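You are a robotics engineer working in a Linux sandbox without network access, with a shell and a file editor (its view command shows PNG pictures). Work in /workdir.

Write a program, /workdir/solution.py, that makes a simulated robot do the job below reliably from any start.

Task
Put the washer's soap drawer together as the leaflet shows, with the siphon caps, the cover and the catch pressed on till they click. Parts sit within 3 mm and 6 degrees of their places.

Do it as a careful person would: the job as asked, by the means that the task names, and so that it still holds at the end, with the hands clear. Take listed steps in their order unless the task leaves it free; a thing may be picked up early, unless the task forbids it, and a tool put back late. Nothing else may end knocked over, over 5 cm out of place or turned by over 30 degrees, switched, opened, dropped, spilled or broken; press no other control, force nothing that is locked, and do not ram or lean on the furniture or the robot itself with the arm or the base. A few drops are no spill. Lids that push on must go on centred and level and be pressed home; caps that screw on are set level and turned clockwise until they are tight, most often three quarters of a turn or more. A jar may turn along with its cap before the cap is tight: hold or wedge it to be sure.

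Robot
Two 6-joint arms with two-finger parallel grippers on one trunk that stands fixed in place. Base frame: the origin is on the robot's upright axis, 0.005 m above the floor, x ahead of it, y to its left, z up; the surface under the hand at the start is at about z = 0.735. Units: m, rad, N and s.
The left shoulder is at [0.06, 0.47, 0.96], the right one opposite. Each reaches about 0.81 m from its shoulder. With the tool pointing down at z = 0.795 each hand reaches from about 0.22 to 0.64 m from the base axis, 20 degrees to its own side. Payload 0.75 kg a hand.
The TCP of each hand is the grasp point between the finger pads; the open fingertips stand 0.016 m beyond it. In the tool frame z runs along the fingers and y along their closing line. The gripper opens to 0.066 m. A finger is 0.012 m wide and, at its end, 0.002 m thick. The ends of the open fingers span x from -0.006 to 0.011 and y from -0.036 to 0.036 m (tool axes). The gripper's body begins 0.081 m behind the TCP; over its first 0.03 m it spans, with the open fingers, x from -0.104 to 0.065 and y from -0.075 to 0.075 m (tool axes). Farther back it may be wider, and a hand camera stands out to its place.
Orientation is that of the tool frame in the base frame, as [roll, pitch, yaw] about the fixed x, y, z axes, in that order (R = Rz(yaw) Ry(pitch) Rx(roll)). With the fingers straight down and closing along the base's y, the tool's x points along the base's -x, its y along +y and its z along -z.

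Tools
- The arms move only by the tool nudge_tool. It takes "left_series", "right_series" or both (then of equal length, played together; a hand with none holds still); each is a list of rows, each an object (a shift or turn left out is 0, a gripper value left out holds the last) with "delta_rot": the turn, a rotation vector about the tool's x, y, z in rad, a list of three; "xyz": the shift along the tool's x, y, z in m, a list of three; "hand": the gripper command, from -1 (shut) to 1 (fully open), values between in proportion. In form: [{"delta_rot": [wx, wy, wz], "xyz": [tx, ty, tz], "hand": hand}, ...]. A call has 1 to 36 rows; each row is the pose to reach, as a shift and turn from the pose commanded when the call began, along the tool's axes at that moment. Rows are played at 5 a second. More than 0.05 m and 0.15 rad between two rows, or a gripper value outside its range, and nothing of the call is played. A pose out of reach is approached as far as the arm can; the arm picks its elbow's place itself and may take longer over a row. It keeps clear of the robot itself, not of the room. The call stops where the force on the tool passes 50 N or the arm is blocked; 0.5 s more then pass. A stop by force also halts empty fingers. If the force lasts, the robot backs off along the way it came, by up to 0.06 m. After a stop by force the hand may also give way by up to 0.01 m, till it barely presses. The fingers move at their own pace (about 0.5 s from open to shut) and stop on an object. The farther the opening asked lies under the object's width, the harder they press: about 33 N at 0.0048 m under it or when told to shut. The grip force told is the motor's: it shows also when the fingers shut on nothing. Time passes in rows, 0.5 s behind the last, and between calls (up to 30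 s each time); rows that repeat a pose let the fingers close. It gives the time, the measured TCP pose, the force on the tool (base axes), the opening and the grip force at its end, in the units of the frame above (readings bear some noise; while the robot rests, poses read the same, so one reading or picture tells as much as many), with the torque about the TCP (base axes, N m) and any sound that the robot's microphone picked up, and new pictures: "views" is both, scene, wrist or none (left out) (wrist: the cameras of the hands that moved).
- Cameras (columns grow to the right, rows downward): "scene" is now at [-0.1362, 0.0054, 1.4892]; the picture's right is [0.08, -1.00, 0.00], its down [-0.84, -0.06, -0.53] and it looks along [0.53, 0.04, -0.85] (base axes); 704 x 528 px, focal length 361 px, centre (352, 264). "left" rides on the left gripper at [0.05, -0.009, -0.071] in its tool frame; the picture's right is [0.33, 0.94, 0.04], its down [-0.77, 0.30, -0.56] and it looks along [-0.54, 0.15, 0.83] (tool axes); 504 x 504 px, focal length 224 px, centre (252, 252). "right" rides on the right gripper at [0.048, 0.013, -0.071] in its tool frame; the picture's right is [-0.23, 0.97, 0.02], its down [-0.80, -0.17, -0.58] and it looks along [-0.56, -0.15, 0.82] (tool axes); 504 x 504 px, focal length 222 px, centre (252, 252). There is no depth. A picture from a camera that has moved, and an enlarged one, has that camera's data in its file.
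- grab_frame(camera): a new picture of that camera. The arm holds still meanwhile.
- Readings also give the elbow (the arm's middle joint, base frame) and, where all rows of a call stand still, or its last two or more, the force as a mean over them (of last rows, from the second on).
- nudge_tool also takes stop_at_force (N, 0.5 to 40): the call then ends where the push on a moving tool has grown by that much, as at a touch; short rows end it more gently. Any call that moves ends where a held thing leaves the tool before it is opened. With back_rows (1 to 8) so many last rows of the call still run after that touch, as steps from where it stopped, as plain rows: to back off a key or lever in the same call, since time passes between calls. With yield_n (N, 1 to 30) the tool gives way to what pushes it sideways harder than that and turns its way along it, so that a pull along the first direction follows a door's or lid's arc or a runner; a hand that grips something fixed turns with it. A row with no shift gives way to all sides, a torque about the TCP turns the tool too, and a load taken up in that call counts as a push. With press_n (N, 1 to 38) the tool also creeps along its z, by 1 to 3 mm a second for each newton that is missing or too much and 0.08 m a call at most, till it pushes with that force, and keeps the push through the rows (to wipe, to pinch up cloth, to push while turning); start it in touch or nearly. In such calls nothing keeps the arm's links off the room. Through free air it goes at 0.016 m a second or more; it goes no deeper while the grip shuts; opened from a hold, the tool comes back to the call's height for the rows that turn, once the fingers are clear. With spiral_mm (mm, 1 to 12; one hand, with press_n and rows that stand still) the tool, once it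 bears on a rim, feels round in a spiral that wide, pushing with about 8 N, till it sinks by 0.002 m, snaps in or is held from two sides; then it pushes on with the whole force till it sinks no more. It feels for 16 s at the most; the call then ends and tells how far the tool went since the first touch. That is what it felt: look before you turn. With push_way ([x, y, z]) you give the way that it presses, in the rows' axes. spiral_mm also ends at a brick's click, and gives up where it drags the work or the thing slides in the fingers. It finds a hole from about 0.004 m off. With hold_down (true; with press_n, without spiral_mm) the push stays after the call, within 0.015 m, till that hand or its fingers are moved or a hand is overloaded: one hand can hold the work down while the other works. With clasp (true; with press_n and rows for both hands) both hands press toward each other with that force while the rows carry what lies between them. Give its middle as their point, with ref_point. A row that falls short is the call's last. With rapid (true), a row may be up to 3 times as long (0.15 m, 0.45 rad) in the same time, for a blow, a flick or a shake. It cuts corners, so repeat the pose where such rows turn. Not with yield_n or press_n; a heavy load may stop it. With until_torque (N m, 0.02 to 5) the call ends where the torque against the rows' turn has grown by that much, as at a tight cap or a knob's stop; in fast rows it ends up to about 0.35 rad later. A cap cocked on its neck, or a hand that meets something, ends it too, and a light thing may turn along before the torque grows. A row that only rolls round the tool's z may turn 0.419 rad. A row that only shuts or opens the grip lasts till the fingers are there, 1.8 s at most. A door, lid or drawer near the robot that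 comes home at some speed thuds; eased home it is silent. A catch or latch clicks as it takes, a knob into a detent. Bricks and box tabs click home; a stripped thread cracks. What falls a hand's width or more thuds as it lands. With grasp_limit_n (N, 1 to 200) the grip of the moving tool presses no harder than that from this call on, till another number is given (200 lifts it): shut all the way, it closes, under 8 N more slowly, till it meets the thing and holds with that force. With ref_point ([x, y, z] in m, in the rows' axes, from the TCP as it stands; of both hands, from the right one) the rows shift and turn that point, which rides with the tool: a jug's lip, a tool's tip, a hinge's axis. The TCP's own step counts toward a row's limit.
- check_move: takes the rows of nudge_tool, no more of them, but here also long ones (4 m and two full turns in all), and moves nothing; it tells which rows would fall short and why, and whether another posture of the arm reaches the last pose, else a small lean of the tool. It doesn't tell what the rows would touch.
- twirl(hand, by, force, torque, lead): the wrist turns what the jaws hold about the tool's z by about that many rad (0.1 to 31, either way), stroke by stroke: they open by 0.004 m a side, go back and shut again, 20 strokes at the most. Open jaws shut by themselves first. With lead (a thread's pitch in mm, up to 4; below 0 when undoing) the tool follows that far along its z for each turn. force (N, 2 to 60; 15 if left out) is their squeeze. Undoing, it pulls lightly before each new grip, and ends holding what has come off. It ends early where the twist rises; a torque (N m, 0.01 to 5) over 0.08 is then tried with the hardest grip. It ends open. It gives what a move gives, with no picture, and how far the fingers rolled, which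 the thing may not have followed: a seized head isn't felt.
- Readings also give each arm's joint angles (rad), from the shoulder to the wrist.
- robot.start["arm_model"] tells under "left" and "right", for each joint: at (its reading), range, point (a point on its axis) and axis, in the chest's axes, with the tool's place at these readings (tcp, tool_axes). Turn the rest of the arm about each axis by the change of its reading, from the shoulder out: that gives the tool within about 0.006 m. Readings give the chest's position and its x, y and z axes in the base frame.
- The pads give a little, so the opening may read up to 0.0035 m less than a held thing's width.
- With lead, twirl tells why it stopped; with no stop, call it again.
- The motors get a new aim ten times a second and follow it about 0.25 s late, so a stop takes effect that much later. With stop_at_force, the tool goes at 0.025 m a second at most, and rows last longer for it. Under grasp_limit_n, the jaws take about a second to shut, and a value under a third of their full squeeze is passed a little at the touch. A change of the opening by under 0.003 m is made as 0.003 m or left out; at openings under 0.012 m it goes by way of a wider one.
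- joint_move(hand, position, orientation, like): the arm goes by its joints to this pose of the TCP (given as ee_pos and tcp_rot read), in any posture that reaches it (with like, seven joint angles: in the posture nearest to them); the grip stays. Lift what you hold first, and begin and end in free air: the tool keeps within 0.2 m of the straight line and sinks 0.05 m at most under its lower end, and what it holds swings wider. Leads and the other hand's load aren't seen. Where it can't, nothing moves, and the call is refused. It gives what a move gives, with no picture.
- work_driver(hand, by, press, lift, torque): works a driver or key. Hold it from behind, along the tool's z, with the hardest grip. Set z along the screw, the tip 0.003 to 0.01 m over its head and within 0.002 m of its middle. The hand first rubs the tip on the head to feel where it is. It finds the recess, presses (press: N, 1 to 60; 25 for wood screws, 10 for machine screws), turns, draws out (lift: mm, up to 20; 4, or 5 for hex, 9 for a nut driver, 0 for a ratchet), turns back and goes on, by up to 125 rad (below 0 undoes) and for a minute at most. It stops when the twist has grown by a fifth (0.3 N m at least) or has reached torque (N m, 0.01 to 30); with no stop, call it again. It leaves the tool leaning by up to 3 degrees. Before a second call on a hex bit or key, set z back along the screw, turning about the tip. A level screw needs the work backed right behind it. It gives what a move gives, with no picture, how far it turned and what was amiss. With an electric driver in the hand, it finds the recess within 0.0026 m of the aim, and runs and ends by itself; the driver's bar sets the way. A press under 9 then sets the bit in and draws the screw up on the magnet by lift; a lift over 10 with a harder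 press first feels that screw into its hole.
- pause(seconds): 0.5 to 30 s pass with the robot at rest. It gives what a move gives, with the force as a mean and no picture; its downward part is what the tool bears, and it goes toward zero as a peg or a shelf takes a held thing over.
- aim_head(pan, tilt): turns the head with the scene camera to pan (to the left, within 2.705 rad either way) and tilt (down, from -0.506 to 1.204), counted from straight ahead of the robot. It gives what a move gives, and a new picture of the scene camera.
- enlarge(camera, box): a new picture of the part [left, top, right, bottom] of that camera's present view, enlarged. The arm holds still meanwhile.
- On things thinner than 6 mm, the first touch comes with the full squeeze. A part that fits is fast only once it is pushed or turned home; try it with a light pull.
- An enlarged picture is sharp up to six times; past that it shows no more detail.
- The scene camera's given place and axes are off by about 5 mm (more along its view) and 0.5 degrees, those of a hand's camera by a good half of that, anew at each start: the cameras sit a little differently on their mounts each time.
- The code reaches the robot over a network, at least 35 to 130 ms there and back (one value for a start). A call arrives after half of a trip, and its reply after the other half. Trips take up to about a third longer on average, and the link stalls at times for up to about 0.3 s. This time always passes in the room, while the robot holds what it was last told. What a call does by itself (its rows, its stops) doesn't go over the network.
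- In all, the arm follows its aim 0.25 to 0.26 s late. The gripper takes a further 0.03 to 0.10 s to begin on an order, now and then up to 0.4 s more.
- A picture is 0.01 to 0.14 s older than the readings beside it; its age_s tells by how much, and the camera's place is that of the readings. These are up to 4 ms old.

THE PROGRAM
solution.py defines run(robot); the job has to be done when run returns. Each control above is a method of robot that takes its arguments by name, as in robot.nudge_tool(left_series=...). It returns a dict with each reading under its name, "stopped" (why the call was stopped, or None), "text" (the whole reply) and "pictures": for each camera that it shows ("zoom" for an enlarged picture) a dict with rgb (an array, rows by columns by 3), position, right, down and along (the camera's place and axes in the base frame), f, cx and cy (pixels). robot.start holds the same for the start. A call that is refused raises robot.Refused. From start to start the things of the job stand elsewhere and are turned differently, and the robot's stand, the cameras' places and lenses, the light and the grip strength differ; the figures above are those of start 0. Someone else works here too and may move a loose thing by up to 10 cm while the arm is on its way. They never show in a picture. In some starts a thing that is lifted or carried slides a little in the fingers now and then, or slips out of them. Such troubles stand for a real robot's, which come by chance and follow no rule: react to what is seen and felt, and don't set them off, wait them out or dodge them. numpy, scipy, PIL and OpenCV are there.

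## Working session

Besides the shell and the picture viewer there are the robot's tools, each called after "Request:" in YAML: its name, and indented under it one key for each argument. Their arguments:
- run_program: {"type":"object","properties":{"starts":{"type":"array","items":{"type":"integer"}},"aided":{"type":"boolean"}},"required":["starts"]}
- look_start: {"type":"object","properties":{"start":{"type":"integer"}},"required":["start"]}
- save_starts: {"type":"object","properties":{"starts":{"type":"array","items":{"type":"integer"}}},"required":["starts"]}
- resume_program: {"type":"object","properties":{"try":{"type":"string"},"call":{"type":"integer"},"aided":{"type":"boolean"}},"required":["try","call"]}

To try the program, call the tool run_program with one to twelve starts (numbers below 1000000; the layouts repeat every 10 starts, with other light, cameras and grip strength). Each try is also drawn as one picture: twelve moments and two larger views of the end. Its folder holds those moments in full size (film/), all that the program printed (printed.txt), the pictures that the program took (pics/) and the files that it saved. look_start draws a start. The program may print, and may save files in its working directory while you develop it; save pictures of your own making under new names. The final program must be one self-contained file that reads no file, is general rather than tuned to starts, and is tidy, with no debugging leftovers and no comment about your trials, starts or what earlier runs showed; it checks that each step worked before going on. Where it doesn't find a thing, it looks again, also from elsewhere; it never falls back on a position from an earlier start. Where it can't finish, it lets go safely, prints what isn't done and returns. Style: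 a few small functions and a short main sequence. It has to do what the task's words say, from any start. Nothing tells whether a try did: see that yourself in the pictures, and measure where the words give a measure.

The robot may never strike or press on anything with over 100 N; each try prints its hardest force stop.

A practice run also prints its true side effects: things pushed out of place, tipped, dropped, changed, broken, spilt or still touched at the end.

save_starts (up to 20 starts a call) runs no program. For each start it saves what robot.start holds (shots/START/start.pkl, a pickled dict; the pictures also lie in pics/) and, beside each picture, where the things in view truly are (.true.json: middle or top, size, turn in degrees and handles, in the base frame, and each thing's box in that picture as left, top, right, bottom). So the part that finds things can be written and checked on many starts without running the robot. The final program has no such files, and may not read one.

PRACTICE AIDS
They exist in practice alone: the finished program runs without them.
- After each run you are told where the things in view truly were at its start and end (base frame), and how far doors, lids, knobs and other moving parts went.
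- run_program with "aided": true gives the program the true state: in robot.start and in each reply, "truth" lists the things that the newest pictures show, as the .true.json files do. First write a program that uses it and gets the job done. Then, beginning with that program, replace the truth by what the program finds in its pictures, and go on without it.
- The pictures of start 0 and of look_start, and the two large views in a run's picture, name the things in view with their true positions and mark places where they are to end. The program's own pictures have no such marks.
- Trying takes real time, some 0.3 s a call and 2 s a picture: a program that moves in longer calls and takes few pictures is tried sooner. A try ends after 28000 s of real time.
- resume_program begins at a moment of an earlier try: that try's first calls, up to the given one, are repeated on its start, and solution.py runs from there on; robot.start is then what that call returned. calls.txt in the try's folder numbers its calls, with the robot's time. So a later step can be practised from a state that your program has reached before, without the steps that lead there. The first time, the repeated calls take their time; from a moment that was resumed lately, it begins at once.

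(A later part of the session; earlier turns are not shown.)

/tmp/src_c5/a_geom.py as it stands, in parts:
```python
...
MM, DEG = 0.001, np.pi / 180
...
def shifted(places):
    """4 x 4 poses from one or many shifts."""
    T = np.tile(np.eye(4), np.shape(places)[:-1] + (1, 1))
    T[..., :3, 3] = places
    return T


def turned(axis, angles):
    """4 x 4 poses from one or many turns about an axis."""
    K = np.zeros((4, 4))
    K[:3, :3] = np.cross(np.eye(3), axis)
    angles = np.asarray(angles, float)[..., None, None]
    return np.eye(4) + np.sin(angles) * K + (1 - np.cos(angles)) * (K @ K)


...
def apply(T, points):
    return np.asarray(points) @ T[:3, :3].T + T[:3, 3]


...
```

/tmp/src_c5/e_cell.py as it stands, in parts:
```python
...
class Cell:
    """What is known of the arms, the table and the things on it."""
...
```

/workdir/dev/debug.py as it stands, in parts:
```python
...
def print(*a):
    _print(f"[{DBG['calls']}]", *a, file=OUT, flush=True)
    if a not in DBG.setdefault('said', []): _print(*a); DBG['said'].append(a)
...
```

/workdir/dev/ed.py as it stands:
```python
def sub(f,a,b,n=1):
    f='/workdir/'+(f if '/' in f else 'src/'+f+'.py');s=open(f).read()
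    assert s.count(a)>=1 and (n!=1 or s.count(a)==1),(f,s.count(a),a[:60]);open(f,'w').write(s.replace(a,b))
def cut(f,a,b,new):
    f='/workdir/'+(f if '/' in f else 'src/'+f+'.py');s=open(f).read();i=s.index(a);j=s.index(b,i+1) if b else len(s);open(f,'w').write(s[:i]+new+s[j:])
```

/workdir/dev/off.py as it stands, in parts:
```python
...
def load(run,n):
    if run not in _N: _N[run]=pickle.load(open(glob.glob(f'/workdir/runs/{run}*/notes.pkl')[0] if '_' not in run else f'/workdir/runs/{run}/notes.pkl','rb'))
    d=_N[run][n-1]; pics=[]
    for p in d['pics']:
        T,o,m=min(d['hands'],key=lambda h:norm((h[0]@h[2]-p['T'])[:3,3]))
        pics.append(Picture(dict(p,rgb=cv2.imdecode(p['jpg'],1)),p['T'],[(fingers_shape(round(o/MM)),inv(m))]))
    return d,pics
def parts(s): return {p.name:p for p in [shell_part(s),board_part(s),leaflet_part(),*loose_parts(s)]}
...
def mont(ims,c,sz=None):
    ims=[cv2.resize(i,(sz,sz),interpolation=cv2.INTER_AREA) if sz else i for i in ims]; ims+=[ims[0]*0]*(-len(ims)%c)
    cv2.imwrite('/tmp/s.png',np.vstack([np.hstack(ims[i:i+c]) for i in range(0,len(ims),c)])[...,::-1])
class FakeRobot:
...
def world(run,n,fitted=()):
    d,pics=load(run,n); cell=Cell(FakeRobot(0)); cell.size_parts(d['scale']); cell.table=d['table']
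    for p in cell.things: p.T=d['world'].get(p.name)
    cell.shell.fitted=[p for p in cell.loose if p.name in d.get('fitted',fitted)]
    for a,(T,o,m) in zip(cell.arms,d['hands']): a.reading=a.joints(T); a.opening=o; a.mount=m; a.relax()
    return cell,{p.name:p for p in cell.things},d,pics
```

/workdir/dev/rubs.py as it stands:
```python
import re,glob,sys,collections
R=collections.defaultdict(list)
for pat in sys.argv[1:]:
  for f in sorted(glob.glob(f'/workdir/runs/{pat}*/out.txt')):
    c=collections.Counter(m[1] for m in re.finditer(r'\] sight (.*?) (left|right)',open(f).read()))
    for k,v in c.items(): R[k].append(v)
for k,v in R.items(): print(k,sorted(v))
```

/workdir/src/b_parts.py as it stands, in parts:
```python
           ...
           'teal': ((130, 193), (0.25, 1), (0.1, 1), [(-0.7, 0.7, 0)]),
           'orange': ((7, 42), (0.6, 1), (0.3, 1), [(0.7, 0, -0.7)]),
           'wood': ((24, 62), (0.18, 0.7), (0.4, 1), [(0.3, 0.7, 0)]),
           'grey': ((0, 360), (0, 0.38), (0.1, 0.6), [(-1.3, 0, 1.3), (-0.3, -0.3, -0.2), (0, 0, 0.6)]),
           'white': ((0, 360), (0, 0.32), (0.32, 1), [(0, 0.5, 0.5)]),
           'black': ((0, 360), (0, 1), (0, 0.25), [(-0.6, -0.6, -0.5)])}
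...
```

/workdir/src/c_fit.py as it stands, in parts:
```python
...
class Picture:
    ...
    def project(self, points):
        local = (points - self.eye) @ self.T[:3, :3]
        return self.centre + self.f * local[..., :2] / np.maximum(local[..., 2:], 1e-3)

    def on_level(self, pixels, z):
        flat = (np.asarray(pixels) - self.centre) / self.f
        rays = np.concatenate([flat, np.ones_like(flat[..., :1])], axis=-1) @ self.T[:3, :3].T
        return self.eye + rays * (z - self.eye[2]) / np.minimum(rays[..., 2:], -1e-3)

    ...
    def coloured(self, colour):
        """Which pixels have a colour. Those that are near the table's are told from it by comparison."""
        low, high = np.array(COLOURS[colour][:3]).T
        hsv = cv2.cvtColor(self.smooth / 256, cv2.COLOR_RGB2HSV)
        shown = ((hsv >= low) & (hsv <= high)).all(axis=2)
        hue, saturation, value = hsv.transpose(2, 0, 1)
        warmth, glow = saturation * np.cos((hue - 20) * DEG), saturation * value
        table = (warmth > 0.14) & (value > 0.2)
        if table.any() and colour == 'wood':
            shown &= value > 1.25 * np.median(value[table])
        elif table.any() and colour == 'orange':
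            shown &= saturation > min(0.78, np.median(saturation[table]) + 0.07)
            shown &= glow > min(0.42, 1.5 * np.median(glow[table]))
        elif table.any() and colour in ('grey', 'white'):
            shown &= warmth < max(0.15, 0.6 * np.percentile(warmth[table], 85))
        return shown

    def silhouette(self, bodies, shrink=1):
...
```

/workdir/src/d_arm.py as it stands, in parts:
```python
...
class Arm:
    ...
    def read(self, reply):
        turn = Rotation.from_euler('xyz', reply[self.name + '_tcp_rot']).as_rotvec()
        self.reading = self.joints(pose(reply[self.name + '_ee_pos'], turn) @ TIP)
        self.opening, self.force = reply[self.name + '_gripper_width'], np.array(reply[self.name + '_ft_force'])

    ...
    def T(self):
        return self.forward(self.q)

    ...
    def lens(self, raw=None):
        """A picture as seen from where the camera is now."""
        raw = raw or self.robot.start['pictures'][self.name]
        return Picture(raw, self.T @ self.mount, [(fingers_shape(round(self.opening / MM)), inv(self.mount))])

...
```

Request:
run_program:
  starts: [42,43,48,50,51,52,53,54,55,56]
  aided: true

```text
start 42: the program ran to its end; ended at 916 s after 512 calls; force stops 0; side effects: none; picture: runs/033_start42/film.png
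truly, at the start (base frame, m): soap drawer shell middle [0.482, -0.026, 0.774], turned 94.0 degrees; liquid gate middle [0.409, -0.236, 0.79], turned 85.0 degrees; powder comb middle [0.469, -0.249, 0.79], turned 89.0 degrees; drawer front middle [0.669, 0.178, 0.785], turned -97.0 degrees; siphon cap middle [0.619, -0.358, 0.752], turned -98.0 degrees; siphon cap middle [0.511, -0.321, 0.761], turned 88.0 degrees; softener cover middle [0.406, 0.126, 0.755], turned 95.0 degrees; drawer catch middle [0.644, -0.123, 0.748], turned -175.0 degrees; slotted board middle [0.455, -0.291, 0.755], turned -93.0 degrees
truly, at the end (base frame, m): soap drawer shell middle [0.34, -0.056, 0.774], turned 93.0 degrees; liquid gate middle [0.288, -0.094, 0.784], turned 93.0 degrees; powder comb middle [0.376, -0.091, 0.784], turned 93.0 degrees; drawer front middle [0.465, -0.051, 0.785], turned 93.0 degrees; siphon cap middle [0.396, -0.011, 0.772], turned -106.0 degrees; siphon cap middle [0.284, -0.016, 0.772], turned -93.0 degrees; softener cover middle [0.34, -0.013, 0.812], turned 92.0 degrees; drawer catch middle [0.226, -0.098, 0.805], turned -87.0 degrees; slotted board middle [0.455, -0.291, 0.755], turned -93.0 degrees
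The soap drawer is assembled.

start 43: the program ran to its end; ended at 990 s after 572 calls; force stops 0; side effects: none; picture: runs/033_start43/film.png
truly, at the start (base frame, m): soap drawer shell middle [0.419, 0.102, 0.766], turned -81.0 degrees; liquid gate middle [0.459, -0.048, 0.782], turned 109.0 degrees; powder comb middle [0.418, -0.072, 0.782], turned 96.0 degrees; drawer front middle [0.597, 0.518, 0.776], turned 18.0 degrees; siphon cap middle [0.716, -0.207, 0.744], turned -46.0 degrees; siphon cap middle [0.42, -0.274, 0.744], turned -139.0 degrees; softener cover middle [0.661, 0.262, 0.747], turned 73.0 degrees; drawer catch middle [0.533, -0.277, 0.74], turned 113.0 degrees; slotted board middle [0.454, -0.111, 0.747], turned -84.0 degrees
truly, at the end (base frame, m): soap drawer shell middle [0.431, 0.088, 0.766], turned -86.0 degrees; liquid gate middle [0.482, 0.129, 0.775], turned 95.0 degrees; powder comb middle [0.395, 0.122, 0.775], turned 94.0 degrees; drawer front middle [0.307, 0.078, 0.776], turned -86.0 degrees; siphon cap middle [0.378, 0.042, 0.764], turned -169.0 degrees; softener cover middle [0.433, 0.046, 0.803], turned 94.0 degrees; drawer catch middle [0.542, 0.133, 0.797], turned 94.0 degrees
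Setback: the shell has moved.
Setback: the shell does not lie as planned.
Setback: the catch is not where it was.
The soap drawer is assembled.

start 48: the program ran to its end; ended at 879 s after 520 calls; force stops 0; side effects: none; picture: runs/033_start48/film.png
truly, at the start (base frame, m): soap drawer shell middle [0.548, 0.033, 0.771], turned 95.0 degrees; liquid gate middle [0.484, -0.208, 0.786], turned 101.0 degrees; powder comb middle [0.523, -0.202, 0.786], turned 99.0 degrees; drawer front middle [0.432, 0.297, 0.781], turned 15.0 degrees; siphon cap middle [0.581, -0.094, 0.749], turned 51.0 degrees; siphon cap middle [0.418, -0.272, 0.749], turned 167.0 degrees; softener cover middle [0.522, 0.171, 0.751], turned -84.0 degrees; drawer catch middle [0.398, -0.222, 0.745], turned 129.0 degrees; slotted board middle [0.524, -0.244, 0.751], turned -79.0 degrees
truly, at the end (base frame, m): soap drawer shell middle [0.348, -0.047, 0.771], turned 156.0 degrees; liquid gate middle [0.358, -0.109, 0.78], turned 156.0 degrees; powder comb middle [0.395, -0.031, 0.78], turned 156.0 degrees; drawer front middle [0.399, 0.066, 0.781], turned 156.0 degrees; siphon cap middle [0.333, 0.022, 0.768], turned 162.0 degrees; siphon cap middle [0.288, -0.078, 0.768], turned -14.0 degrees; softener cover middle [0.31, -0.028, 0.808], turned 156.0 degrees; drawer catch middle [0.334, -0.165, 0.801], turned 156.0 degrees; slotted board middle [0.522, -0.244, 0.751], turned -79.0 degrees
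The soap drawer is assembled.

start 50: the program ran to its end; ended at 859 s after 509 calls; force stops 0; side effects: none; picture: runs/033_start50/film.png
truly, at the start (base frame, m): soap drawer shell middle [0.507, 0.119, 0.765], turned 96.0 degrees; liquid gate middle [0.471, -0.077, 0.779], turned 112.0 degrees; powder comb middle [0.505, -0.062, 0.779], turned 121.0 degrees; drawer front middle [0.574, 0.392, 0.774], turned -178.0 degrees; siphon cap middle [0.611, -0.297, 0.746], turned -67.0 degrees; siphon cap middle [0.699, -0.256, 0.746], turned -24.0 degrees; softener cover middle [0.507, 0.27, 0.748], turned -92.0 degrees; drawer catch middle [0.611, -0.035, 0.741], turned 48.0 degrees; slotted board middle [0.512, -0.101, 0.748], turned -68.0 degrees
truly, at the end (base frame, m): soap drawer shell middle [0.323, 0.051, 0.765], turned 157.0 degrees; liquid gate middle [0.334, -0.006, 0.773], turned 157.0 degrees; powder comb middle [0.364, 0.066, 0.773], turned 157.0 degrees; drawer front middle [0.366, 0.153, 0.774], turned 157.0 degrees; siphon cap middle [0.308, 0.112, 0.763], turned -77.0 degrees; softener cover middle [0.289, 0.066, 0.798], turned 157.0 degrees; drawer catch middle [0.314, -0.056, 0.793], turned 157.0 degrees
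The soap drawer is assembled.

start 51: the program ran to its end; ended at 816 s after 479 calls; force stops 0; side effects: none; picture: runs/033_start51/film.png
truly, at the start (base frame, m): soap drawer shell middle [0.475, -0.082, 0.766], turned 92.0 degrees; liquid gate middle [0.443, -0.232, 0.782], turned 91.0 degrees; powder comb middle [0.47, -0.258, 0.782], turned 85.0 degrees; drawer front middle [0.577, 0.315, 0.777], turned 89.0 degrees; siphon cap middle [0.528, -0.514, 0.745], turned 133.0 degrees; siphon cap middle [0.662, -0.323, 0.745], turned 46.0 degrees; softener cover middle [0.474, 0.117, 0.747], turned -111.0 degrees; drawer catch middle [0.578, -0.259, 0.741], turned -49.0 degrees; slotted board middle [0.46, -0.296, 0.747], turned -90.0 degrees
truly, at the end (base frame, m): soap drawer shell middle [0.324, -0.056, 0.766], turned 92.0 degrees; liquid gate middle [0.271, -0.094, 0.776], turned 92.0 degrees; powder comb middle [0.358, -0.091, 0.776], turned -88.0 degrees; drawer front middle [0.446, -0.053, 0.777], turned 92.0 degrees; siphon cap middle [0.27, -0.016, 0.764], turned -9.0 degrees; siphon cap middle [0.378, -0.013, 0.764], turned -97.0 degrees; softener cover middle [0.324, -0.015, 0.803], turned -89.0 degrees; drawer catch middle [0.213, -0.095, 0.797], turned -88.0 degrees; slotted board middle [0.46, -0.296, 0.747], turned -90.0 degrees
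The soap drawer is assembled.

start 52: the program ran to its end; ended at 900 s after 529 calls; force stops 0; side effects: none; picture: runs/033_start52/film.png
truly, at the start (base frame, m): soap drawer shell middle [0.482, -0.026, 0.774], turned 94.0 degrees; liquid gate middle [0.409, -0.236, 0.79], turned 85.0 degrees; powder comb middle [0.469, -0.249, 0.79], turned 89.0 degrees; drawer front middle [0.669, 0.178, 0.785], turned -97.0 degrees; siphon cap middle [0.617, -0.357, 0.752], turned -98.0 degrees; siphon cap middle [0.511, -0.321, 0.761], turned 88.0 degrees; softener cover middle [0.406, 0.126, 0.755], turned 95.0 degrees; drawer catch middle [0.644, -0.123, 0.748], turned -175.0 degrees; slotted board middle [0.455, -0.291, 0.755], turned -93.0 degrees
truly, at the end (base frame, m): soap drawer shell middle [0.351, -0.047, 0.774], turned 93.0 degrees; liquid gate middle [0.299, -0.086, 0.784], turned 93.0 degrees; powder comb middle [0.387, -0.082, 0.784], turned 93.0 degrees; drawer front middle [0.477, -0.042, 0.785], turned 93.0 degrees; siphon cap middle [0.295, -0.007, 0.772], turned -89.0 degrees; siphon cap middle [0.407, -0.002, 0.772], turned -101.0 degrees; softener cover middle [0.351, -0.005, 0.812], turned 93.0 degrees; drawer catch middle [0.238, -0.089, 0.805], turned -88.0 degrees; slotted board middle [0.455, -0.291, 0.755], turned -93.0 degrees
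The soap drawer is assembled.

start 53: the program ran to its end; ended at 973 s after 515 calls; force stops 0; side effects: none; picture: runs/033_start53/film.png
truly, at the start (base frame, m): soap drawer shell middle [0.419, 0.102, 0.766], turned -81.0 degrees; liquid gate middle [0.459, -0.048, 0.782], turned 109.0 degrees; powder comb middle [0.418, -0.072, 0.782], turned 96.0 degrees; drawer front middle [0.597, 0.518, 0.776], turned 18.0 degrees; siphon cap middle [0.724, -0.205, 0.745], turned -52.0 degrees; siphon cap middle [0.409, -0.285, 0.745], turned -131.0 degrees; softener cover middle [0.661, 0.262, 0.747], turned 73.0 degrees; drawer catch middle [0.533, -0.277, 0.74], turned 113.0 degrees; slotted board middle [0.454, -0.111, 0.747], turned -84.0 degrees
truly, at the end (base frame, m): soap drawer shell middle [0.422, 0.095, 0.766], turned -79.0 degrees; liquid gate middle [0.468, 0.141, 0.775], turned 101.0 degrees; powder comb middle [0.383, 0.123, 0.775], turned 101.0 degrees; drawer front middle [0.3, 0.07, 0.776], turned -79.0 degrees; siphon cap middle [0.374, 0.043, 0.764], turned 178.0 degrees; siphon cap middle [0.482, 0.064, 0.764], turned 3.0 degrees; softener cover middle [0.428, 0.054, 0.803], turned 101.0 degrees; drawer catch middle [0.526, 0.152, 0.797], turned -79.0 degrees
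Setback: the comb does not let the fingers get around it.
The soap drawer is assembled.

start 54: the program ran to its end; ended at 966 s after 557 calls; force stops 0; side effects: none; picture: runs/033_start54/film.png
truly, at the start (base frame, m): soap drawer shell middle [0.421, 0.024, 0.778], turned 88.0 degrees; liquid gate middle [0.431, -0.17, 0.793], turned 108.0 degrees; powder comb middle [0.471, -0.147, 0.793], turned 115.0 degrees; drawer front middle [0.602, 0.305, 0.788], turned 108.0 degrees; siphon cap middle [0.406, -0.263, 0.762], turned -111.0 degrees; siphon cap middle [0.426, -0.064, 0.757], turned -103.0 degrees; softener cover middle [0.457, 0.323, 0.76], turned -30.0 degrees; drawer catch middle [0.607, -0.111, 0.753], turned 102.0 degrees; slotted board middle [0.46, -0.197, 0.76], turned -65.0 degrees
truly, at the end (base frame, m): soap drawer shell middle [0.323, 0.077, 0.778], turned 88.0 degrees; liquid gate middle [0.271, 0.044, 0.787], turned -92.0 degrees; powder comb middle [0.354, 0.041, 0.787], turned 88.0 degrees; drawer front middle [0.443, 0.071, 0.788], turned 88.0 degrees; siphon cap middle [0.273, 0.119, 0.776], turned 121.0 degrees; softener cover middle [0.326, 0.117, 0.814], turned -92.0 degrees; drawer catch middle [0.213, 0.046, 0.808], turned -92.0 degrees; slotted board middle [0.458, -0.198, 0.76], turned -65.0 degrees
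The soap drawer is assembled.

start 55: the program ran to its end; ended at 2600 s after 1464 calls; force stops 0; side effects: none; picture: runs/033_start55/film.png
truly, at the start (base frame, m): soap drawer shell middle [0.5, -0.073, 0.772], turned 68.0 degrees; liquid gate middle [0.338, -0.315, 0.786], turned -85.0 degrees; powder comb middle [0.413, -0.303, 0.786], turned 96.0 degrees; drawer front middle [0.528, 0.296, 0.782], turned 83.0 degrees; siphon cap middle [0.593, -0.262, 0.754], turned -6.0 degrees; siphon cap middle [0.594, -0.411, 0.754], turned -38.0 degrees; softener cover middle [0.565, 0.095, 0.756], turned -108.0 degrees; drawer catch middle [0.633, -0.168, 0.75], turned 170.0 degrees; slotted board middle [0.389, -0.343, 0.756], turned -84.0 degrees
truly, at the end (base frame, m): soap drawer shell middle [0.33, -0.029, 0.772], turned 160.0 degrees; liquid gate middle [0.338, -0.315, 0.786], turned -85.0 degrees; powder comb middle [0.413, -0.303, 0.786], turned 96.0 degrees; drawer front middle [0.528, 0.296, 0.782], turned 83.0 degrees; siphon cap middle [0.313, 0.031, 0.771], turned -78.0 degrees; softener cover middle [0.296, -0.015, 0.805], turned 159.0 degrees; drawer catch middle [0.633, -0.168, 0.75], turned 170.0 degrees; slotted board middle [0.389, -0.343, 0.756], turned -84.0 degrees
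Setback: the comb is not to be seen.
Setback: the comb is not where it was.
Setback: the comb does not lie as planned.
Not done: comb, gate, catch, front.

start 56: the program ran to its end; ended at 922 s after 532 calls; force stops 0; side effects: none; picture: runs/033_start56/film.png
truly, at the start (base frame, m): soap drawer shell middle [0.486, -0.011, 0.762], turned -1.0 degrees; liquid gate middle [0.456, -0.308, 0.777], turned 98.0 degrees; powder comb middle [0.494, -0.284, 0.777], turned 87.0 degrees; drawer front middle [0.665, 0.26, 0.772], turned 77.0 degrees; siphon cap middle [0.381, -0.333, 0.743], turned -124.0 degrees; siphon cap middle [0.591, -0.283, 0.743], turned -153.0 degrees; softener cover middle [0.489, 0.296, 0.745], turned 138.0 degrees; drawer catch middle [0.502, -0.446, 0.738], turned -171.0 degrees; slotted board middle [0.5, -0.325, 0.745], turned -83.0 degrees
truly, at the end (base frame, m): soap drawer shell middle [0.372, -0.079, 0.762], turned -152.0 degrees; liquid gate middle [0.424, -0.105, 0.771], turned 28.0 degrees; powder comb middle [0.387, -0.036, 0.771], turned 28.0 degrees; drawer front middle [0.318, 0.02, 0.772], turned -152.0 degrees; siphon cap middle [0.314, -0.051, 0.76], turned -45.0 degrees; softener cover middle [0.338, -0.096, 0.796], turned 28.0 degrees; drawer catch middle [0.45, -0.154, 0.79], turned -153.0 degrees; slotted board middle [0.5, -0.325, 0.745], turned -83.0 degrees
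Setback: the front does not lie as planned.
The soap drawer is assembled.
```

```bash
cd /workdir; ls runs/033_start55; grep -E "comb|gate [0-9]|board" runs/033_start55/out.txt | sed -e 's/  */ /g' | cut -c1-100 | head -24;  grep -h "identify comb" runs/033_start55/out.txt | sed -e 's/  */ /g' | sort -k5 -r | head -6; python3 dev/rubs.py 033
```

```text
calls.txt
film
film.png
moves.pkl
n
notes.pkl
out.txt
pics
printed.txt
solution.py
states.pkl
[68] #23 identify board 0.84/213 err[-2 2 -1] yaw -84/-84 tilt 1/0 0.715 
[100] #32 identify comb 0.26/195 err[188 979 -9] yaw -130/96 tilt 2/0 0.263 
[123] #33 identify gate 0.81/165 err[-3 0 -2] yaw -85/-85 tilt 0/0 0.756 
[366] STEP comb
[370] #97 identify comb 0.76/122 err[-82 -15 -4] yaw -85/96 tilt 1/0 0.0694 
[388] #98 identify comb 0.19/355 err[183 999 -41] yaw 81/96 tilt 87/0 0.17 
[453] Setback: the comb is not to be seen.
[453] STEP comb
[462] #99 identify comb 0.55/340 err[-1 3 -1] yaw 96/96 tilt 2/0 0.321 
[476] #100 identify comb 0.20/318 err[ 175 1002 -43] yaw 80/96 tilt 87/0 0.173 
[477] #101 identify comb 0.24/215 err[172 959 -10] yaw -130/96 tilt 2/0 0.22 
[500] #102 identify comb 0.64/373 err[ 1 4 -1] yaw 96/96 tilt 1/0 0.356 
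[549] Setback: the comb is not to be seen.
[549] STEP comb
[558] #103 identify comb 0.58/300 err[-2 3 -1] yaw -84/96 tilt 0/0 0.429 
[572] #104 identify comb 0.23/189 err[177 965 -10] yaw 50/96 tilt 2/0 0.226 
[640] #105 identify comb 0.81/307 err[-4 5 -2] yaw -84/96 tilt 1/0 0.32 
[641] Setback: the comb is not to be seen.
[641] STEP comb
[724] #106 identify comb 0.50/332 err[-4 4 3] yaw -82/96 tilt 2/0 0.178 
[726] Setback: the comb is not to be seen.
[726] STEP comb
[746] #107 identify comb 0.33/268 err[191 980 -8] yaw -132/96 tilt 2/0 0.31 
[747] #108 identify comb 0.20/222 err[168 954 -9] yaw 50/96 tilt 2/0 0.202 
[640] #105 identify comb 0.81/307 err[-4 5 -2] yaw -84/96 tilt 1/0 0.32 
[370] #97 identify comb 0.76/122 err[-82 -15 -4] yaw -85/96 tilt 1/0 0.0694 
[1097] #128 identify comb 0.75/140 err[277 987 3] yaw 154/96 tilt 98/0 0.672 anyhow
[1061] #124 identify comb 0.73/151 err[187 950 -10] yaw -131/96 tilt 0/0 0.631 
[1459] #158 identify comb 0.70/158 err[198 962 -10] yaw 49/96 tilt 1/0 0.644 
[885] #114 identify comb 0.68/161 err[186 951 -9] yaw 49/96 tilt 0/0 0.639 
rear cap [6, 6, 6, 6, 6, 6, 6, 8, 8, 9]
front cap [6, 6, 6, 6, 6, 6, 6, 6, 6, 7]
cover [6, 6, 6, 6, 7, 8, 8, 9, 10, 10]
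comb [5, 5, 5, 5, 5, 5, 5, 5, 6]
gate [5, 5, 5, 5, 5, 5, 5, 5, 7]
catch [6, 6, 6, 6, 6, 7, 7, 7, 18]
front [5, 5, 5, 5, 5, 5, 6, 6, 8]
```

```bash
cd /workdir && cat > /tmp/t.py <<'E'
exec(open('/workdir/dev/off.py').read())
ims=[];ms=[]
for n in (99,102,105,124):
    cell,P,d,pics=world('033_start55',n); pic=pics[0]; ims.append(pic.rgb); ms.append(np.dstack([pic.coloured('grey')*255]*3).astype(np.uint8))
    m=cv2.erode(pic.silhouette([(P['comb'].shape,d['T'])]),np.ones((5,5)))>0; m&=pic.silhouette(pic.fingers)==0
    hsv=cv2.cvtColor(pic.smooth/256,cv2.COLOR_RGB2HSV); w=hsv[...,1]*np.cos((hsv[...,0]-20)*DEG); t=(w>.14)&(hsv[...,2]>.2)
    print(np.percentile(hsv[m],[15,50,85],axis=0).T.round(2).tolist(),np.percentile(w[m],[15,50,85]),np.percentile(w[t],[15,50,85]))
mont(ims+ms,4,280)
E
python3 /tmp/t.py
```

```text
[[10.19, 14.87, 354.53], [0.09, 0.18, 0.24], [0.48, 0.64, 0.77]] [0.08 0.18 0.24] [0.35 0.42 0.46]
[[2.82, 7.25, 354.86], [0.12, 0.14, 0.27], [0.49, 0.61, 0.68]] [0.11 0.13 0.27] [0.34 0.42 0.45]
[[8.37, 12.55, 20.94], [0.15, 0.23, 0.4], [0.26, 0.65, 0.78]] [0.15 0.23 0.4 ] [0.35 0.44 0.49]
[[13.35, 16.06, 18.67], [0.27, 0.28, 0.29], [0.42, 0.46, 0.52]] [0.26 0.28 0.29] [0.24 0.26 0.47]
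```

View /tmp/s.png

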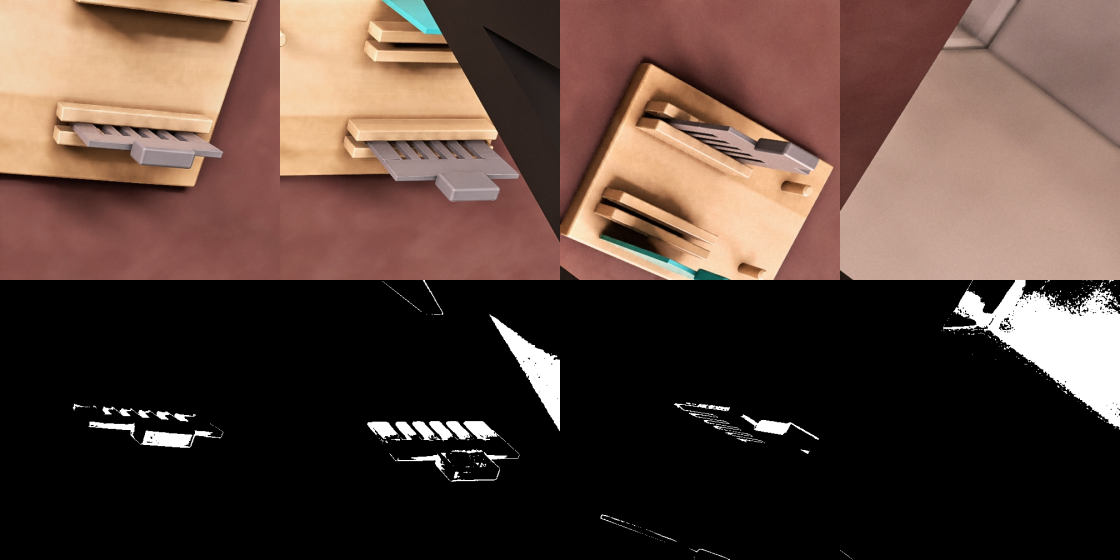

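Request:
save_starts:
  starts: [100,101,102,103,104,105,106,107,108,109,110,111,112,113,114,115,116,117,118,119]

```text
shots/100: start.pkl, pics/000_scene.true.json, pics/000_right.true.json, pics/000_left.true.json
shots/101: start.pkl, pics/000_scene.true.json, pics/000_right.true.json, pics/000_left.true.json
shots/102: start.pkl, pics/000_scene.true.json, pics/000_right.true.json, pics/000_left.true.json
shots/103: start.pkl, pics/000_scene.true.json, pics/000_right.true.json, pics/000_left.true.json
shots/104: start.pkl, pics/000_scene.true.json, pics/000_right.true.json, pics/000_left.true.json
shots/105: start.pkl, pics/000_scene.true.json, pics/000_right.true.json, pics/000_left.true.json
shots/106: start.pkl, pics/000_scene.true.json, pics/000_right.true.json, pics/000_left.true.json
shots/107: start.pkl, pics/000_scene.true.json, pics/000_right.true.json, pics/000_left.true.json
shots/108: start.pkl, pics/000_scene.true.json, pics/000_right.true.json, pics/000_left.true.json
shots/109: start.pkl, pics/000_scene.true.json, pics/000_right.true.json, pics/000_left.true.json
shots/110: start.pkl, pics/000_scene.true.json, pics/000_right.true.json, pics/000_left.true.json
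shots/111: start.pkl, pics/000_scene.true.json, pics/000_right.true.json, pics/000_left.true.json
shots/112: start.pkl, pics/000_scene.true.json, pics/000_right.true.json, pics/000_left.true.json
shots/113: start.pkl, pics/000_scene.true.json, pics/000_right.true.json, pics/000_left.true.json
shots/114: start.pkl, pics/000_scene.true.json, pics/000_right.true.json, pics/000_left.true.json
shots/115: start.pkl, pics/000_scene.true.json, pics/000_right.true.json, pics/000_left.true.json
shots/116: start.pkl, pics/000_scene.true.json, pics/000_right.true.json, pics/000_left.true.json
shots/117: start.pkl, pics/000_scene.true.json, pics/000_right.true.json, pics/000_left.true.json
shots/118: start.pkl, pics/000_scene.true.json, pics/000_right.true.json, pics/000_left.true.json
shots/119: start.pkl, pics/000_scene.true.json, pics/000_right.true.json, pics/000_left.true.json
```

Request:
save_starts:
  starts: [120,121,122,123,124,125,126,127,128,129,130,131,132,133,134,135,136,137,138,139]

```text
shots/120: start.pkl, pics/000_scene.true.json, pics/000_right.true.json, pics/000_left.true.json
shots/121: start.pkl, pics/000_scene.true.json, pics/000_right.true.json, pics/000_left.true.json
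shots/122: start.pkl, pics/000_scene.true.json, pics/000_right.true.json, pics/000_left.true.json
shots/123: start.pkl, pics/000_scene.true.json, pics/000_right.true.json, pics/000_left.true.json
shots/124: start.pkl, pics/000_scene.true.json, pics/000_right.true.json, pics/000_left.true.json
shots/125: start.pkl, pics/000_scene.true.json, pics/000_right.true.json, pics/000_left.true.json
shots/126: start.pkl, pics/000_scene.true.json, pics/000_right.true.json, pics/000_left.true.json
shots/127: start.pkl, pics/000_scene.true.json, pics/000_right.true.json, pics/000_left.true.json
shots/128: start.pkl, pics/000_scene.true.json, pics/000_right.true.json, pics/000_left.true.json
shots/129: start.pkl, pics/000_scene.true.json, pics/000_right.true.json, pics/000_left.true.json
shots/130: start.pkl, pics/000_scene.true.json, pics/000_right.true.json, pics/000_left.true.json
shots/131: start.pkl, pics/000_scene.true.json, pics/000_right.true.json, pics/000_left.true.json
shots/132: start.pkl, pics/000_scene.true.json, pics/000_right.true.json, pics/000_left.true.json
shots/133: start.pkl, pics/000_scene.true.json, pics/000_right.true.json, pics/000_left.true.json
shots/134: start.pkl, pics/000_scene.true.json, pics/000_right.true.json, pics/000_left.true.json
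shots/135: start.pkl, pics/000_scene.true.json, pics/000_right.true.json, pics/000_left.true.json
shots/136: start.pkl, pics/000_scene.true.json, pics/000_right.true.json, pics/000_left.true.json
shots/137: start.pkl, pics/000_scene.true.json, pics/000_right.true.json, pics/000_left.true.json
shots/138: start.pkl, pics/000_scene.true.json, pics/000_right.true.json, pics/000_left.true.json
shots/139: start.pkl, pics/000_scene.true.json, pics/000_right.true.json, pics/000_left.true.json
```

Request:
save_starts:
  starts: [140,141,142,143,144,145,146,147,148,149,150,151,152,153,154,155,156,157,158,159]

```text
shots/140: start.pkl, pics/000_scene.true.json, pics/000_right.true.json, pics/000_left.true.json
shots/141: start.pkl, pics/000_scene.true.json, pics/000_right.true.json, pics/000_left.true.json
shots/142: start.pkl, pics/000_scene.true.json, pics/000_right.true.json, pics/000_left.true.json
shots/143: start.pkl, pics/000_scene.true.json, pics/000_right.true.json, pics/000_left.true.json
shots/144: start.pkl, pics/000_scene.true.json, pics/000_right.true.json, pics/000_left.true.json
shots/145: start.pkl, pics/000_scene.true.json, pics/000_right.true.json, pics/000_left.true.json
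shots/146: start.pkl, pics/000_scene.true.json, pics/000_right.true.json, pics/000_left.true.json
shots/147: start.pkl, pics/000_scene.true.json, pics/000_right.true.json, pics/000_left.true.json
shots/148: start.pkl, pics/000_scene.true.json, pics/000_right.true.json, pics/000_left.true.json
shots/149: start.pkl, pics/000_scene.true.json, pics/000_right.true.json, pics/000_left.true.json
shots/150: start.pkl, pics/000_scene.true.json, pics/000_right.true.json, pics/000_left.true.json
shots/151: start.pkl, pics/000_scene.true.json, pics/000_right.true.json, pics/000_left.true.json
shots/152: start.pkl, pics/000_scene.true.json, pics/000_right.true.json, pics/000_left.true.json
shots/153: start.pkl, pics/000_scene.true.json, pics/000_right.true.json, pics/000_left.true.json
shots/154: start.pkl, pics/000_scene.true.json, pics/000_right.true.json, pics/000_left.true.json
shots/155: start.pkl, pics/000_scene.true.json, pics/000_right.true.json, pics/000_left.true.json
shots/156: start.pkl, pics/000_scene.true.json, pics/000_right.true.json, pics/000_left.true.json
shots/157: start.pkl, pics/000_scene.true.json, pics/000_right.true.json, pics/000_left.true.json
shots/158: start.pkl, pics/000_scene.true.json, pics/000_right.true.json, pics/000_left.true.json
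shots/159: start.pkl, pics/000_scene.true.json, pics/000_right.true.json, pics/000_left.true.json
```

Request:
save_starts:
  starts: [160,161,162,163,164,165,166,167,168,169,170,171,172,173,174,175,176,177,178,179]

```text
shots/160: start.pkl, pics/000_scene.true.json, pics/000_right.true.json, pics/000_left.true.json
shots/161: start.pkl, pics/000_scene.true.json, pics/000_right.true.json, pics/000_left.true.json
shots/162: start.pkl, pics/000_scene.true.json, pics/000_right.true.json, pics/000_left.true.json
shots/163: start.pkl, pics/000_scene.true.json, pics/000_right.true.json, pics/000_left.true.json
shots/164: start.pkl, pics/000_scene.true.json, pics/000_right.true.json, pics/000_left.true.json
shots/165: start.pkl, pics/000_scene.true.json, pics/000_right.true.json, pics/000_left.true.json
shots/166: start.pkl, pics/000_scene.true.json, pics/000_right.true.json, pics/000_left.true.json
shots/167: start.pkl, pics/000_scene.true.json, pics/000_right.true.json, pics/000_left.true.json
shots/168: start.pkl, pics/000_scene.true.json, pics/000_right.true.json, pics/000_left.true.json
shots/169: start.pkl, pics/000_scene.true.json, pics/000_right.true.json, pics/000_left.true.json
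shots/170: start.pkl, pics/000_scene.true.json, pics/000_right.true.json, pics/000_left.true.json
shots/171: start.pkl, pics/000_scene.true.json, pics/000_right.true.json, pics/000_left.true.json
shots/172: start.pkl, pics/000_scene.true.json, pics/000_right.true.json, pics/000_left.true.json
shots/173: start.pkl, pics/000_scene.true.json, pics/000_right.true.json, pics/000_left.true.json
shots/174: start.pkl, pics/000_scene.true.json, pics/000_right.true.json, pics/000_left.true.json
shots/175: start.pkl, pics/000_scene.true.json, pics/000_right.true.json, pics/000_left.true.json
shots/176: start.pkl, pics/000_scene.true.json, pics/000_right.true.json, pics/000_left.true.json
shots/177: start.pkl, pics/000_scene.true.json, pics/000_right.true.json, pics/000_left.true.json
shots/178: start.pkl, pics/000_scene.true.json, pics/000_right.true.json, pics/000_left.true.json
shots/179: start.pkl, pics/000_scene.true.json, pics/000_right.true.json, pics/000_left.true.json
```

```bash
cd /workdir && ls shots/100/pics; head -c 500 shots/100/pics/000_right.true.json
```

```text
000_left.json
000_left.png
000_left.true.json
000_right.json
000_right.png
000_right.true.json
000_scene.json
000_scene.png
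000_scene.true.json
{"time_s": 0.0, "things": [{"name": "soap drawer shell", "centre": [0.507, 0.119, 0.765], "size": [0.159, 0.213, 0.059], "yaw": 96.0, "tilt": 0, "foot_top_z": [0.735, 0.794], "box": [357, 141, 481, 232]}, {"name": "liquid gate", "centre": [0.471, -0.077, 0.779], "size": [0.071, 0.008, 0.069], "yaw": 112.0, "tilt": 0, "foot_top_z": [0.745, 0.813], "box": [280, 208, 319, 239]}, {"name": "powder comb", "centre": [0.505, -0.063, 0.779], "size": [0.071, 0.008, 0.069], "yaw": 121.0, "tilt": 0, "foot_t
```

```bash
cd /workdir && cat > dev/coltest.py <<'E'
exec(open('/workdir/dev/off.py').read())
import json
NM={'soap drawer shell':'shell','softener cover':'cover','liquid gate':'gate','powder comb':'comb','drawer front':'front','drawer catch':'catch','slotted board':'board'}
R=collections.defaultdict(list); PP={}
for s in range(100,180):
    st=pickle.load(open(f'shots/{s}/start.pkl','rb')); cell=Cell(FakeRobot(s))
    for arm in cell.arms:
        tr=json.load(open(f'shots/{s}/pics/000_{arm.name}.true.json'))['things']; pic=arm.lens()
        sc=[t for t in json.load(open(f'shots/{s}/pics/000_scene.true.json'))['things'] if 'shell' in t['name']][0]['size'][1]/.223
        P=PP.get(sc) or PP.setdefault(sc,parts(sc)); hsv=cv2.cvtColor(pic.smooth/256,cv2.COLOR_RGB2HSV); fing=cv2.dilate(pic.silhouette(pic.fingers),np.ones((15,15)))
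        for t in tr:
            if t['name'] not in NM: continue
            p=P[NM[t['name']]]; b=np.array(t['box'])
            if b.min()<3 or b.max()>500: continue
            T=turned(Z,t['yaw']*DEG)@p.rests[0]; T=shifted(t['centre']-apply(T,p.shape.middle))@T
            u=pic.project(apply(T,p.shape.corners)); d=(b[:2]+b[2:])/2-(u.min(0)+u.max(0))/2
            c0=pic.centre.copy(); col=pic.coloured(p.colour); best=None
            for e in itertools.product((-3,0,3),repeat=2):
                pic.centre=c0+d+e; m0=cv2.erode(pic.silhouette([(p.shape,T)]),np.ones((3,3)))>0; m=m0&(fing==0); pic.centre=c0
                if m.sum()>60 and m.sum()>.7*m0.sum():
                    r=[col[m].mean(),*np.median(hsv[m],axis=0),s,arm.side,m.sum(),*b]
                    best=r if best is None or r[0]>best[0] else best
            if best: R[p.name].append(best)
ims=[]
for k,v in R.items():
    v=np.array(v); v=v[v[:,0].argsort()]; print(k,len(v),np.percentile(v[:,:4],[0,3,50,97,100],axis=0).T.round(2).tolist(),v[:4,4])
    for r in v[:4]:
        pic=Cell(FakeRobot(int(r[4]))).arms[int(r[5]>0)].lens(); x,y=(r[7:9]+r[9:])/2; h=int(max(r[9:]-r[7:9])*1.3)
        ims+=[cv2.getRectSubPix(i,(h,h),(x,y)) for i in (pic.rgb,np.dstack([pic.coloured(PP[sc][k].colour)*255]*3).astype(np.uint8))]
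mont(ims,8,140)
E
python3 - <<'E'
exec(open('/workdir/dev/ed.py').read())
sub('b_parts',"(0, 0.38), (0.1, 0.6)","(0, 0.38), (0.1, 0.82)")
E
time python3 dev/coltest.py
```

```text
Traceback (most recent call last):
  File "/workdir/dev/coltest.py", line 13, in <module>
    p=P[NM[t['name']]]; b=np.array(t['box'])
                                   ~^^^^^^^
KeyError: 'box'

real	0m0.792s
user	0m0.862s
sys	0m0.064s
```

View /tmp/s.png

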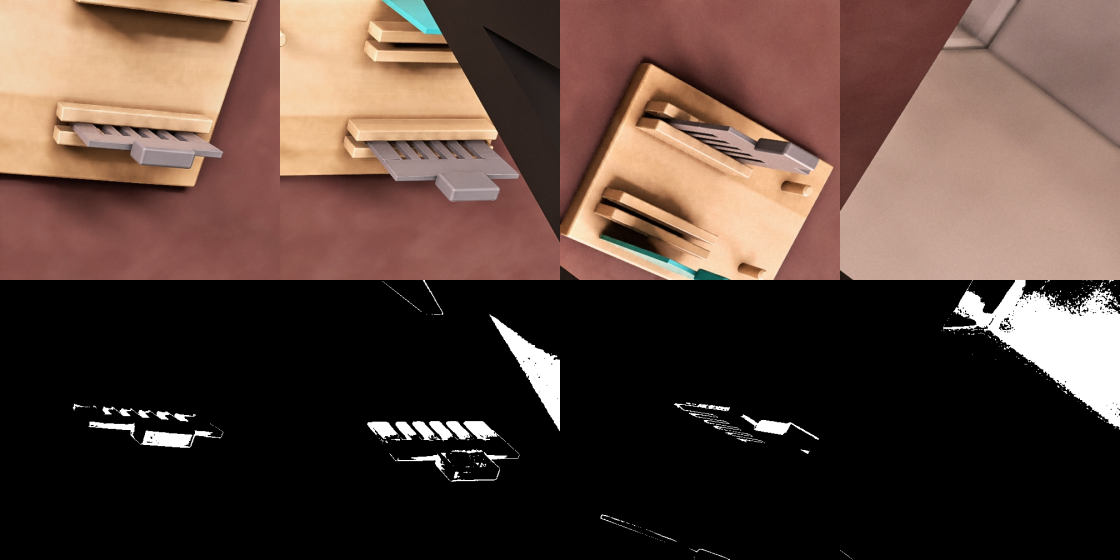

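```bash
cd /workdir && sed -i "s/if t\['name'\] not in NM: continue/if t['name'] not in NM or 'box' not in t: continue/" dev/coltest.py && python3 dev/coltest.py
```

```text
gate 79 [[0.61, 0.7, 0.93, 0.98, 0.99], [143.76, 149.46, 163.72, 178.85, 182.27], [0.35, 0.43, 0.64, 0.8, 0.84], [0.32, 0.36, 0.53, 0.73, 0.86]] [173. 115. 168. 129.]
comb 82 [[0.17, 0.45, 0.77, 0.97, 1.0], [12.59, 13.44, 32.53, 168.91, 305.21], [0.04, 0.06, 0.18, 0.36, 0.41], [0.12, 0.16, 0.33, 0.57, 0.63]] [177. 120. 110. 167.]
catch 62 [[0.14, 0.14, 0.99, 1.0, 1.0], [10.74, 13.18, 26.71, 38.93, 42.8], [0.23, 0.46, 0.81, 0.94, 0.96], [0.47, 0.56, 0.85, 0.98, 0.98]] [169. 109. 139. 118.]
board 83 [[0.03, 0.32, 0.62, 0.79, 0.83], [21.83, 28.46, 35.8, 47.34, 50.33], [0.27, 0.31, 0.44, 0.55, 0.56], [0.51, 0.54, 0.74, 0.93, 0.95]] [172. 168. 136. 118.]
shell 33 [[0.53, 0.69, 0.84, 0.96, 0.97], [19.73, 19.98, 38.66, 76.77, 259.56], [0.07, 0.08, 0.17, 0.26, 0.27], [0.44, 0.46, 0.61, 0.79, 0.83]] [115. 130. 173. 159.]
cover 74 [[0.6, 0.68, 0.94, 0.96, 0.97], [204.52, 205.82, 214.2, 221.58, 224.41], [0.59, 0.6, 0.69, 0.77, 0.78], [0.45, 0.48, 0.62, 0.83, 0.96]] [144. 138. 126. 135.]
front 36 [[0.5, 0.62, 0.96, 1.0, 1.0], [8.42, 8.83, 33.57, 331.46, 338.24], [0.03, 0.04, 0.16, 0.31, 0.32], [0.42, 0.52, 0.73, 0.92, 0.95]] [164. 106. 120. 158.]
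```

View /tmp/s.png

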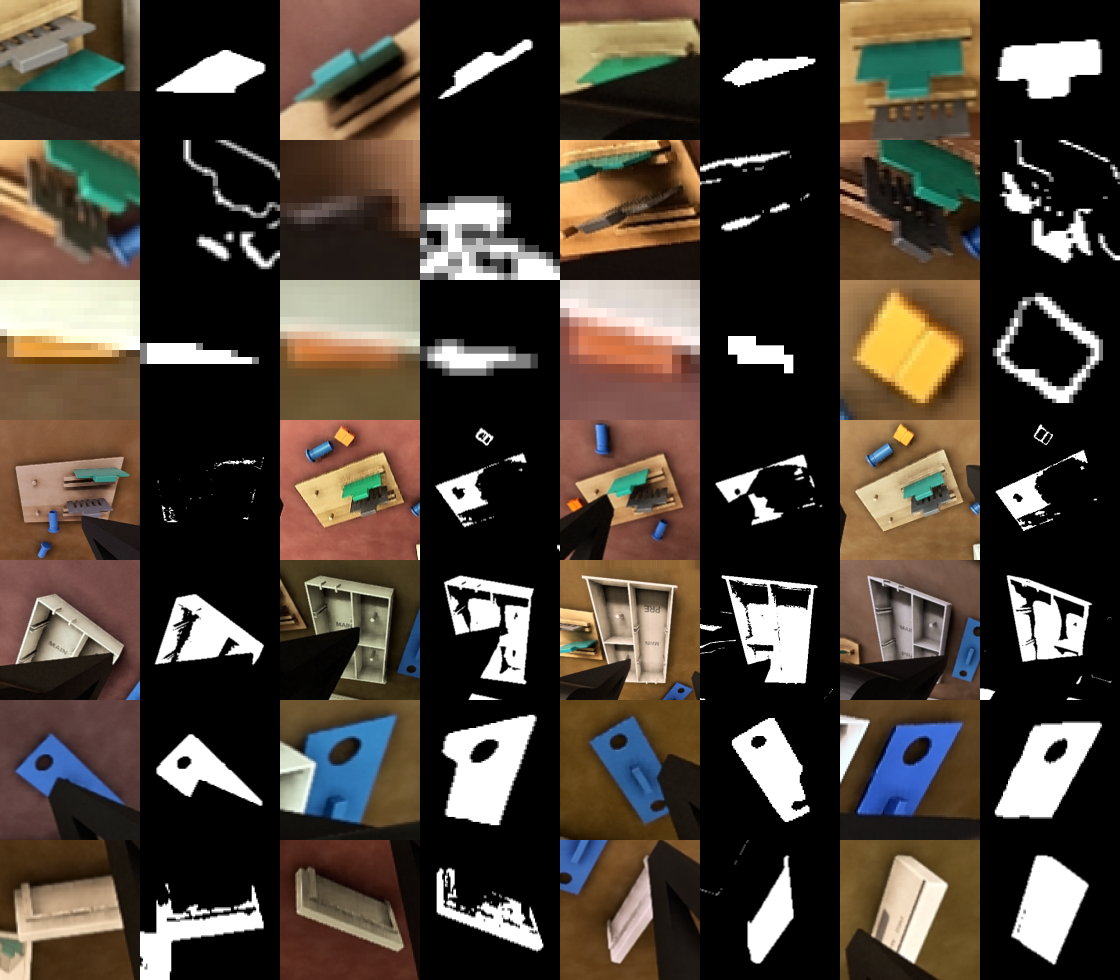

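```bash
cd /workdir && python3 - <<'E'
exec(open('/workdir/dev/ed.py').read())
sub('dev/coltest.py',"        for t in tr:\n","""        g=pic.on_level(np.stack(np.meshgrid(np.arange(504),np.arange(504)),-1),.74); free=(fing==0)&(g[...,0]>.25)&(g[...,0]<.62)&(abs(g[...,1])<.45)
        for t in tr:
            if 'box' in t: b=np.clip(np.array(t['box'])+[-4,-4,4,4],0,504); free[b[1]:b[3],b[0]:b[2]]=False
        for c in ('wood','grey','white','orange'): FP[c].append((pic.coloured(c)[free].mean(),s))
        for t in tr:
""")
sub('dev/coltest.py',"PP={}","PP={}; FP=collections.defaultdict(list)")
sub('dev/coltest.py',"ims=[]\n","ims=[]\nfor c,v in FP.items(): print('FP',c,np.percentile(np.array(v)[:,0],[50,90,97,100]).round(3).tolist(),max(v)[1])\n")
sub('dev/coltest.py',"np.percentile(v[:,:4],[0,3,50,97,100],axis=0).T.round(2).tolist(),v[:4,4]","v[:8,0],v[:4,4]")
E
python3 dev/coltest.py | grep FP; python3 - <<'E'
exec(open('/workdir/dev/ed.py').read())
sub('b_parts',"(0, 0.38), (0.1, 0.82)","(0, 0.48), (0.08, 0.82)")
sub('b_parts',"(0, 0.32), (0.32, 1)","(0, 0.38), (0.28, 1)")
sub('b_parts',"((7, 42), (0.6, 1)","((4, 52), (0.6, 1)")
sub('b_parts',"((24, 62), (0.18, 0.7), (0.4, 1)","((14, 66), (0.18, 0.7), (0.35, 1)")
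sub('c_fit',"            shown &= value > 1.25 * np.median(value[table])","""            green, tint = self.smooth[..., 1], self.smooth[..., 1] / (self.smooth[..., 0] + 1)
            shown &= (green > 1.2 * np.median(green[table])) & (tint > np.percentile(tint[table], 30) + 0.03)""")
sub('c_fit',"0.6 * np.percentile","0.66 * np.percentile")
E
python3 dev/coltest.py
```

```text
FP wood [0.0, 0.029, 0.118, 0.325] 178
FP grey [0.0, 0.0, 0.001, 0.014] 178
FP white [0.0, 0.0, 0.0, 0.008] 178
FP orange [0.0, 0.0, 0.0, 0.235] 178
FP wood [0.013, 0.182, 0.239, 0.374] 170
FP grey [0.0, 0.0, 0.01, 0.11] 137
FP white [0.0, 0.0, 0.001, 0.11] 137
FP orange [0.0, 0.0, 0.0, 0.235] 178
gate 79 [0.61 0.64 0.67 0.75 0.77 0.78 0.79 0.79] [173. 115. 168. 129.]
comb 82 [0.29 0.57 0.61 0.62 0.64 0.64 0.65 0.65] [177. 105. 155. 156.]
catch 62 [0.14 0.14 0.14 0.34 0.35 0.77 0.88 0.89] [169. 109. 139. 119.]
board 83 [0.15 0.2  0.28 0.32 0.37 0.43 0.46 0.46] [158. 130. 109. 131.]
shell 33 [0.56 0.75 0.76 0.77 0.79 0.8  0.8  0.8 ] [115. 130. 153. 159.]
cover 74 [0.6  0.62 0.68 0.68 0.74 0.74 0.76 0.85] [144. 138. 126. 135.]
front 36 [0.69 0.7  0.71 0.75 0.79 0.87 0.87 0.89] [120. 158. 135. 129.]
```

```bash
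cd /workdir && cat > /tmp/t.py <<'E'
exec(open('/workdir/dev/off.py').read())
ims=[];ms=[]
for s,a,c in ((178,0,'orange'),(178,1,'orange'),(137,0,'white'),(137,1,'white'),(158,0,'wood'),(130,0,'wood')):
    pic=Cell(FakeRobot(s)).arms[a].lens(); ims.append(pic.rgb); ms.append(np.dstack([pic.coloured(c)*255]*3).astype(np.uint8))
mont(ims+ms,6,210)
E
python3 /tmp/t.py
```

```text
(no output)
```

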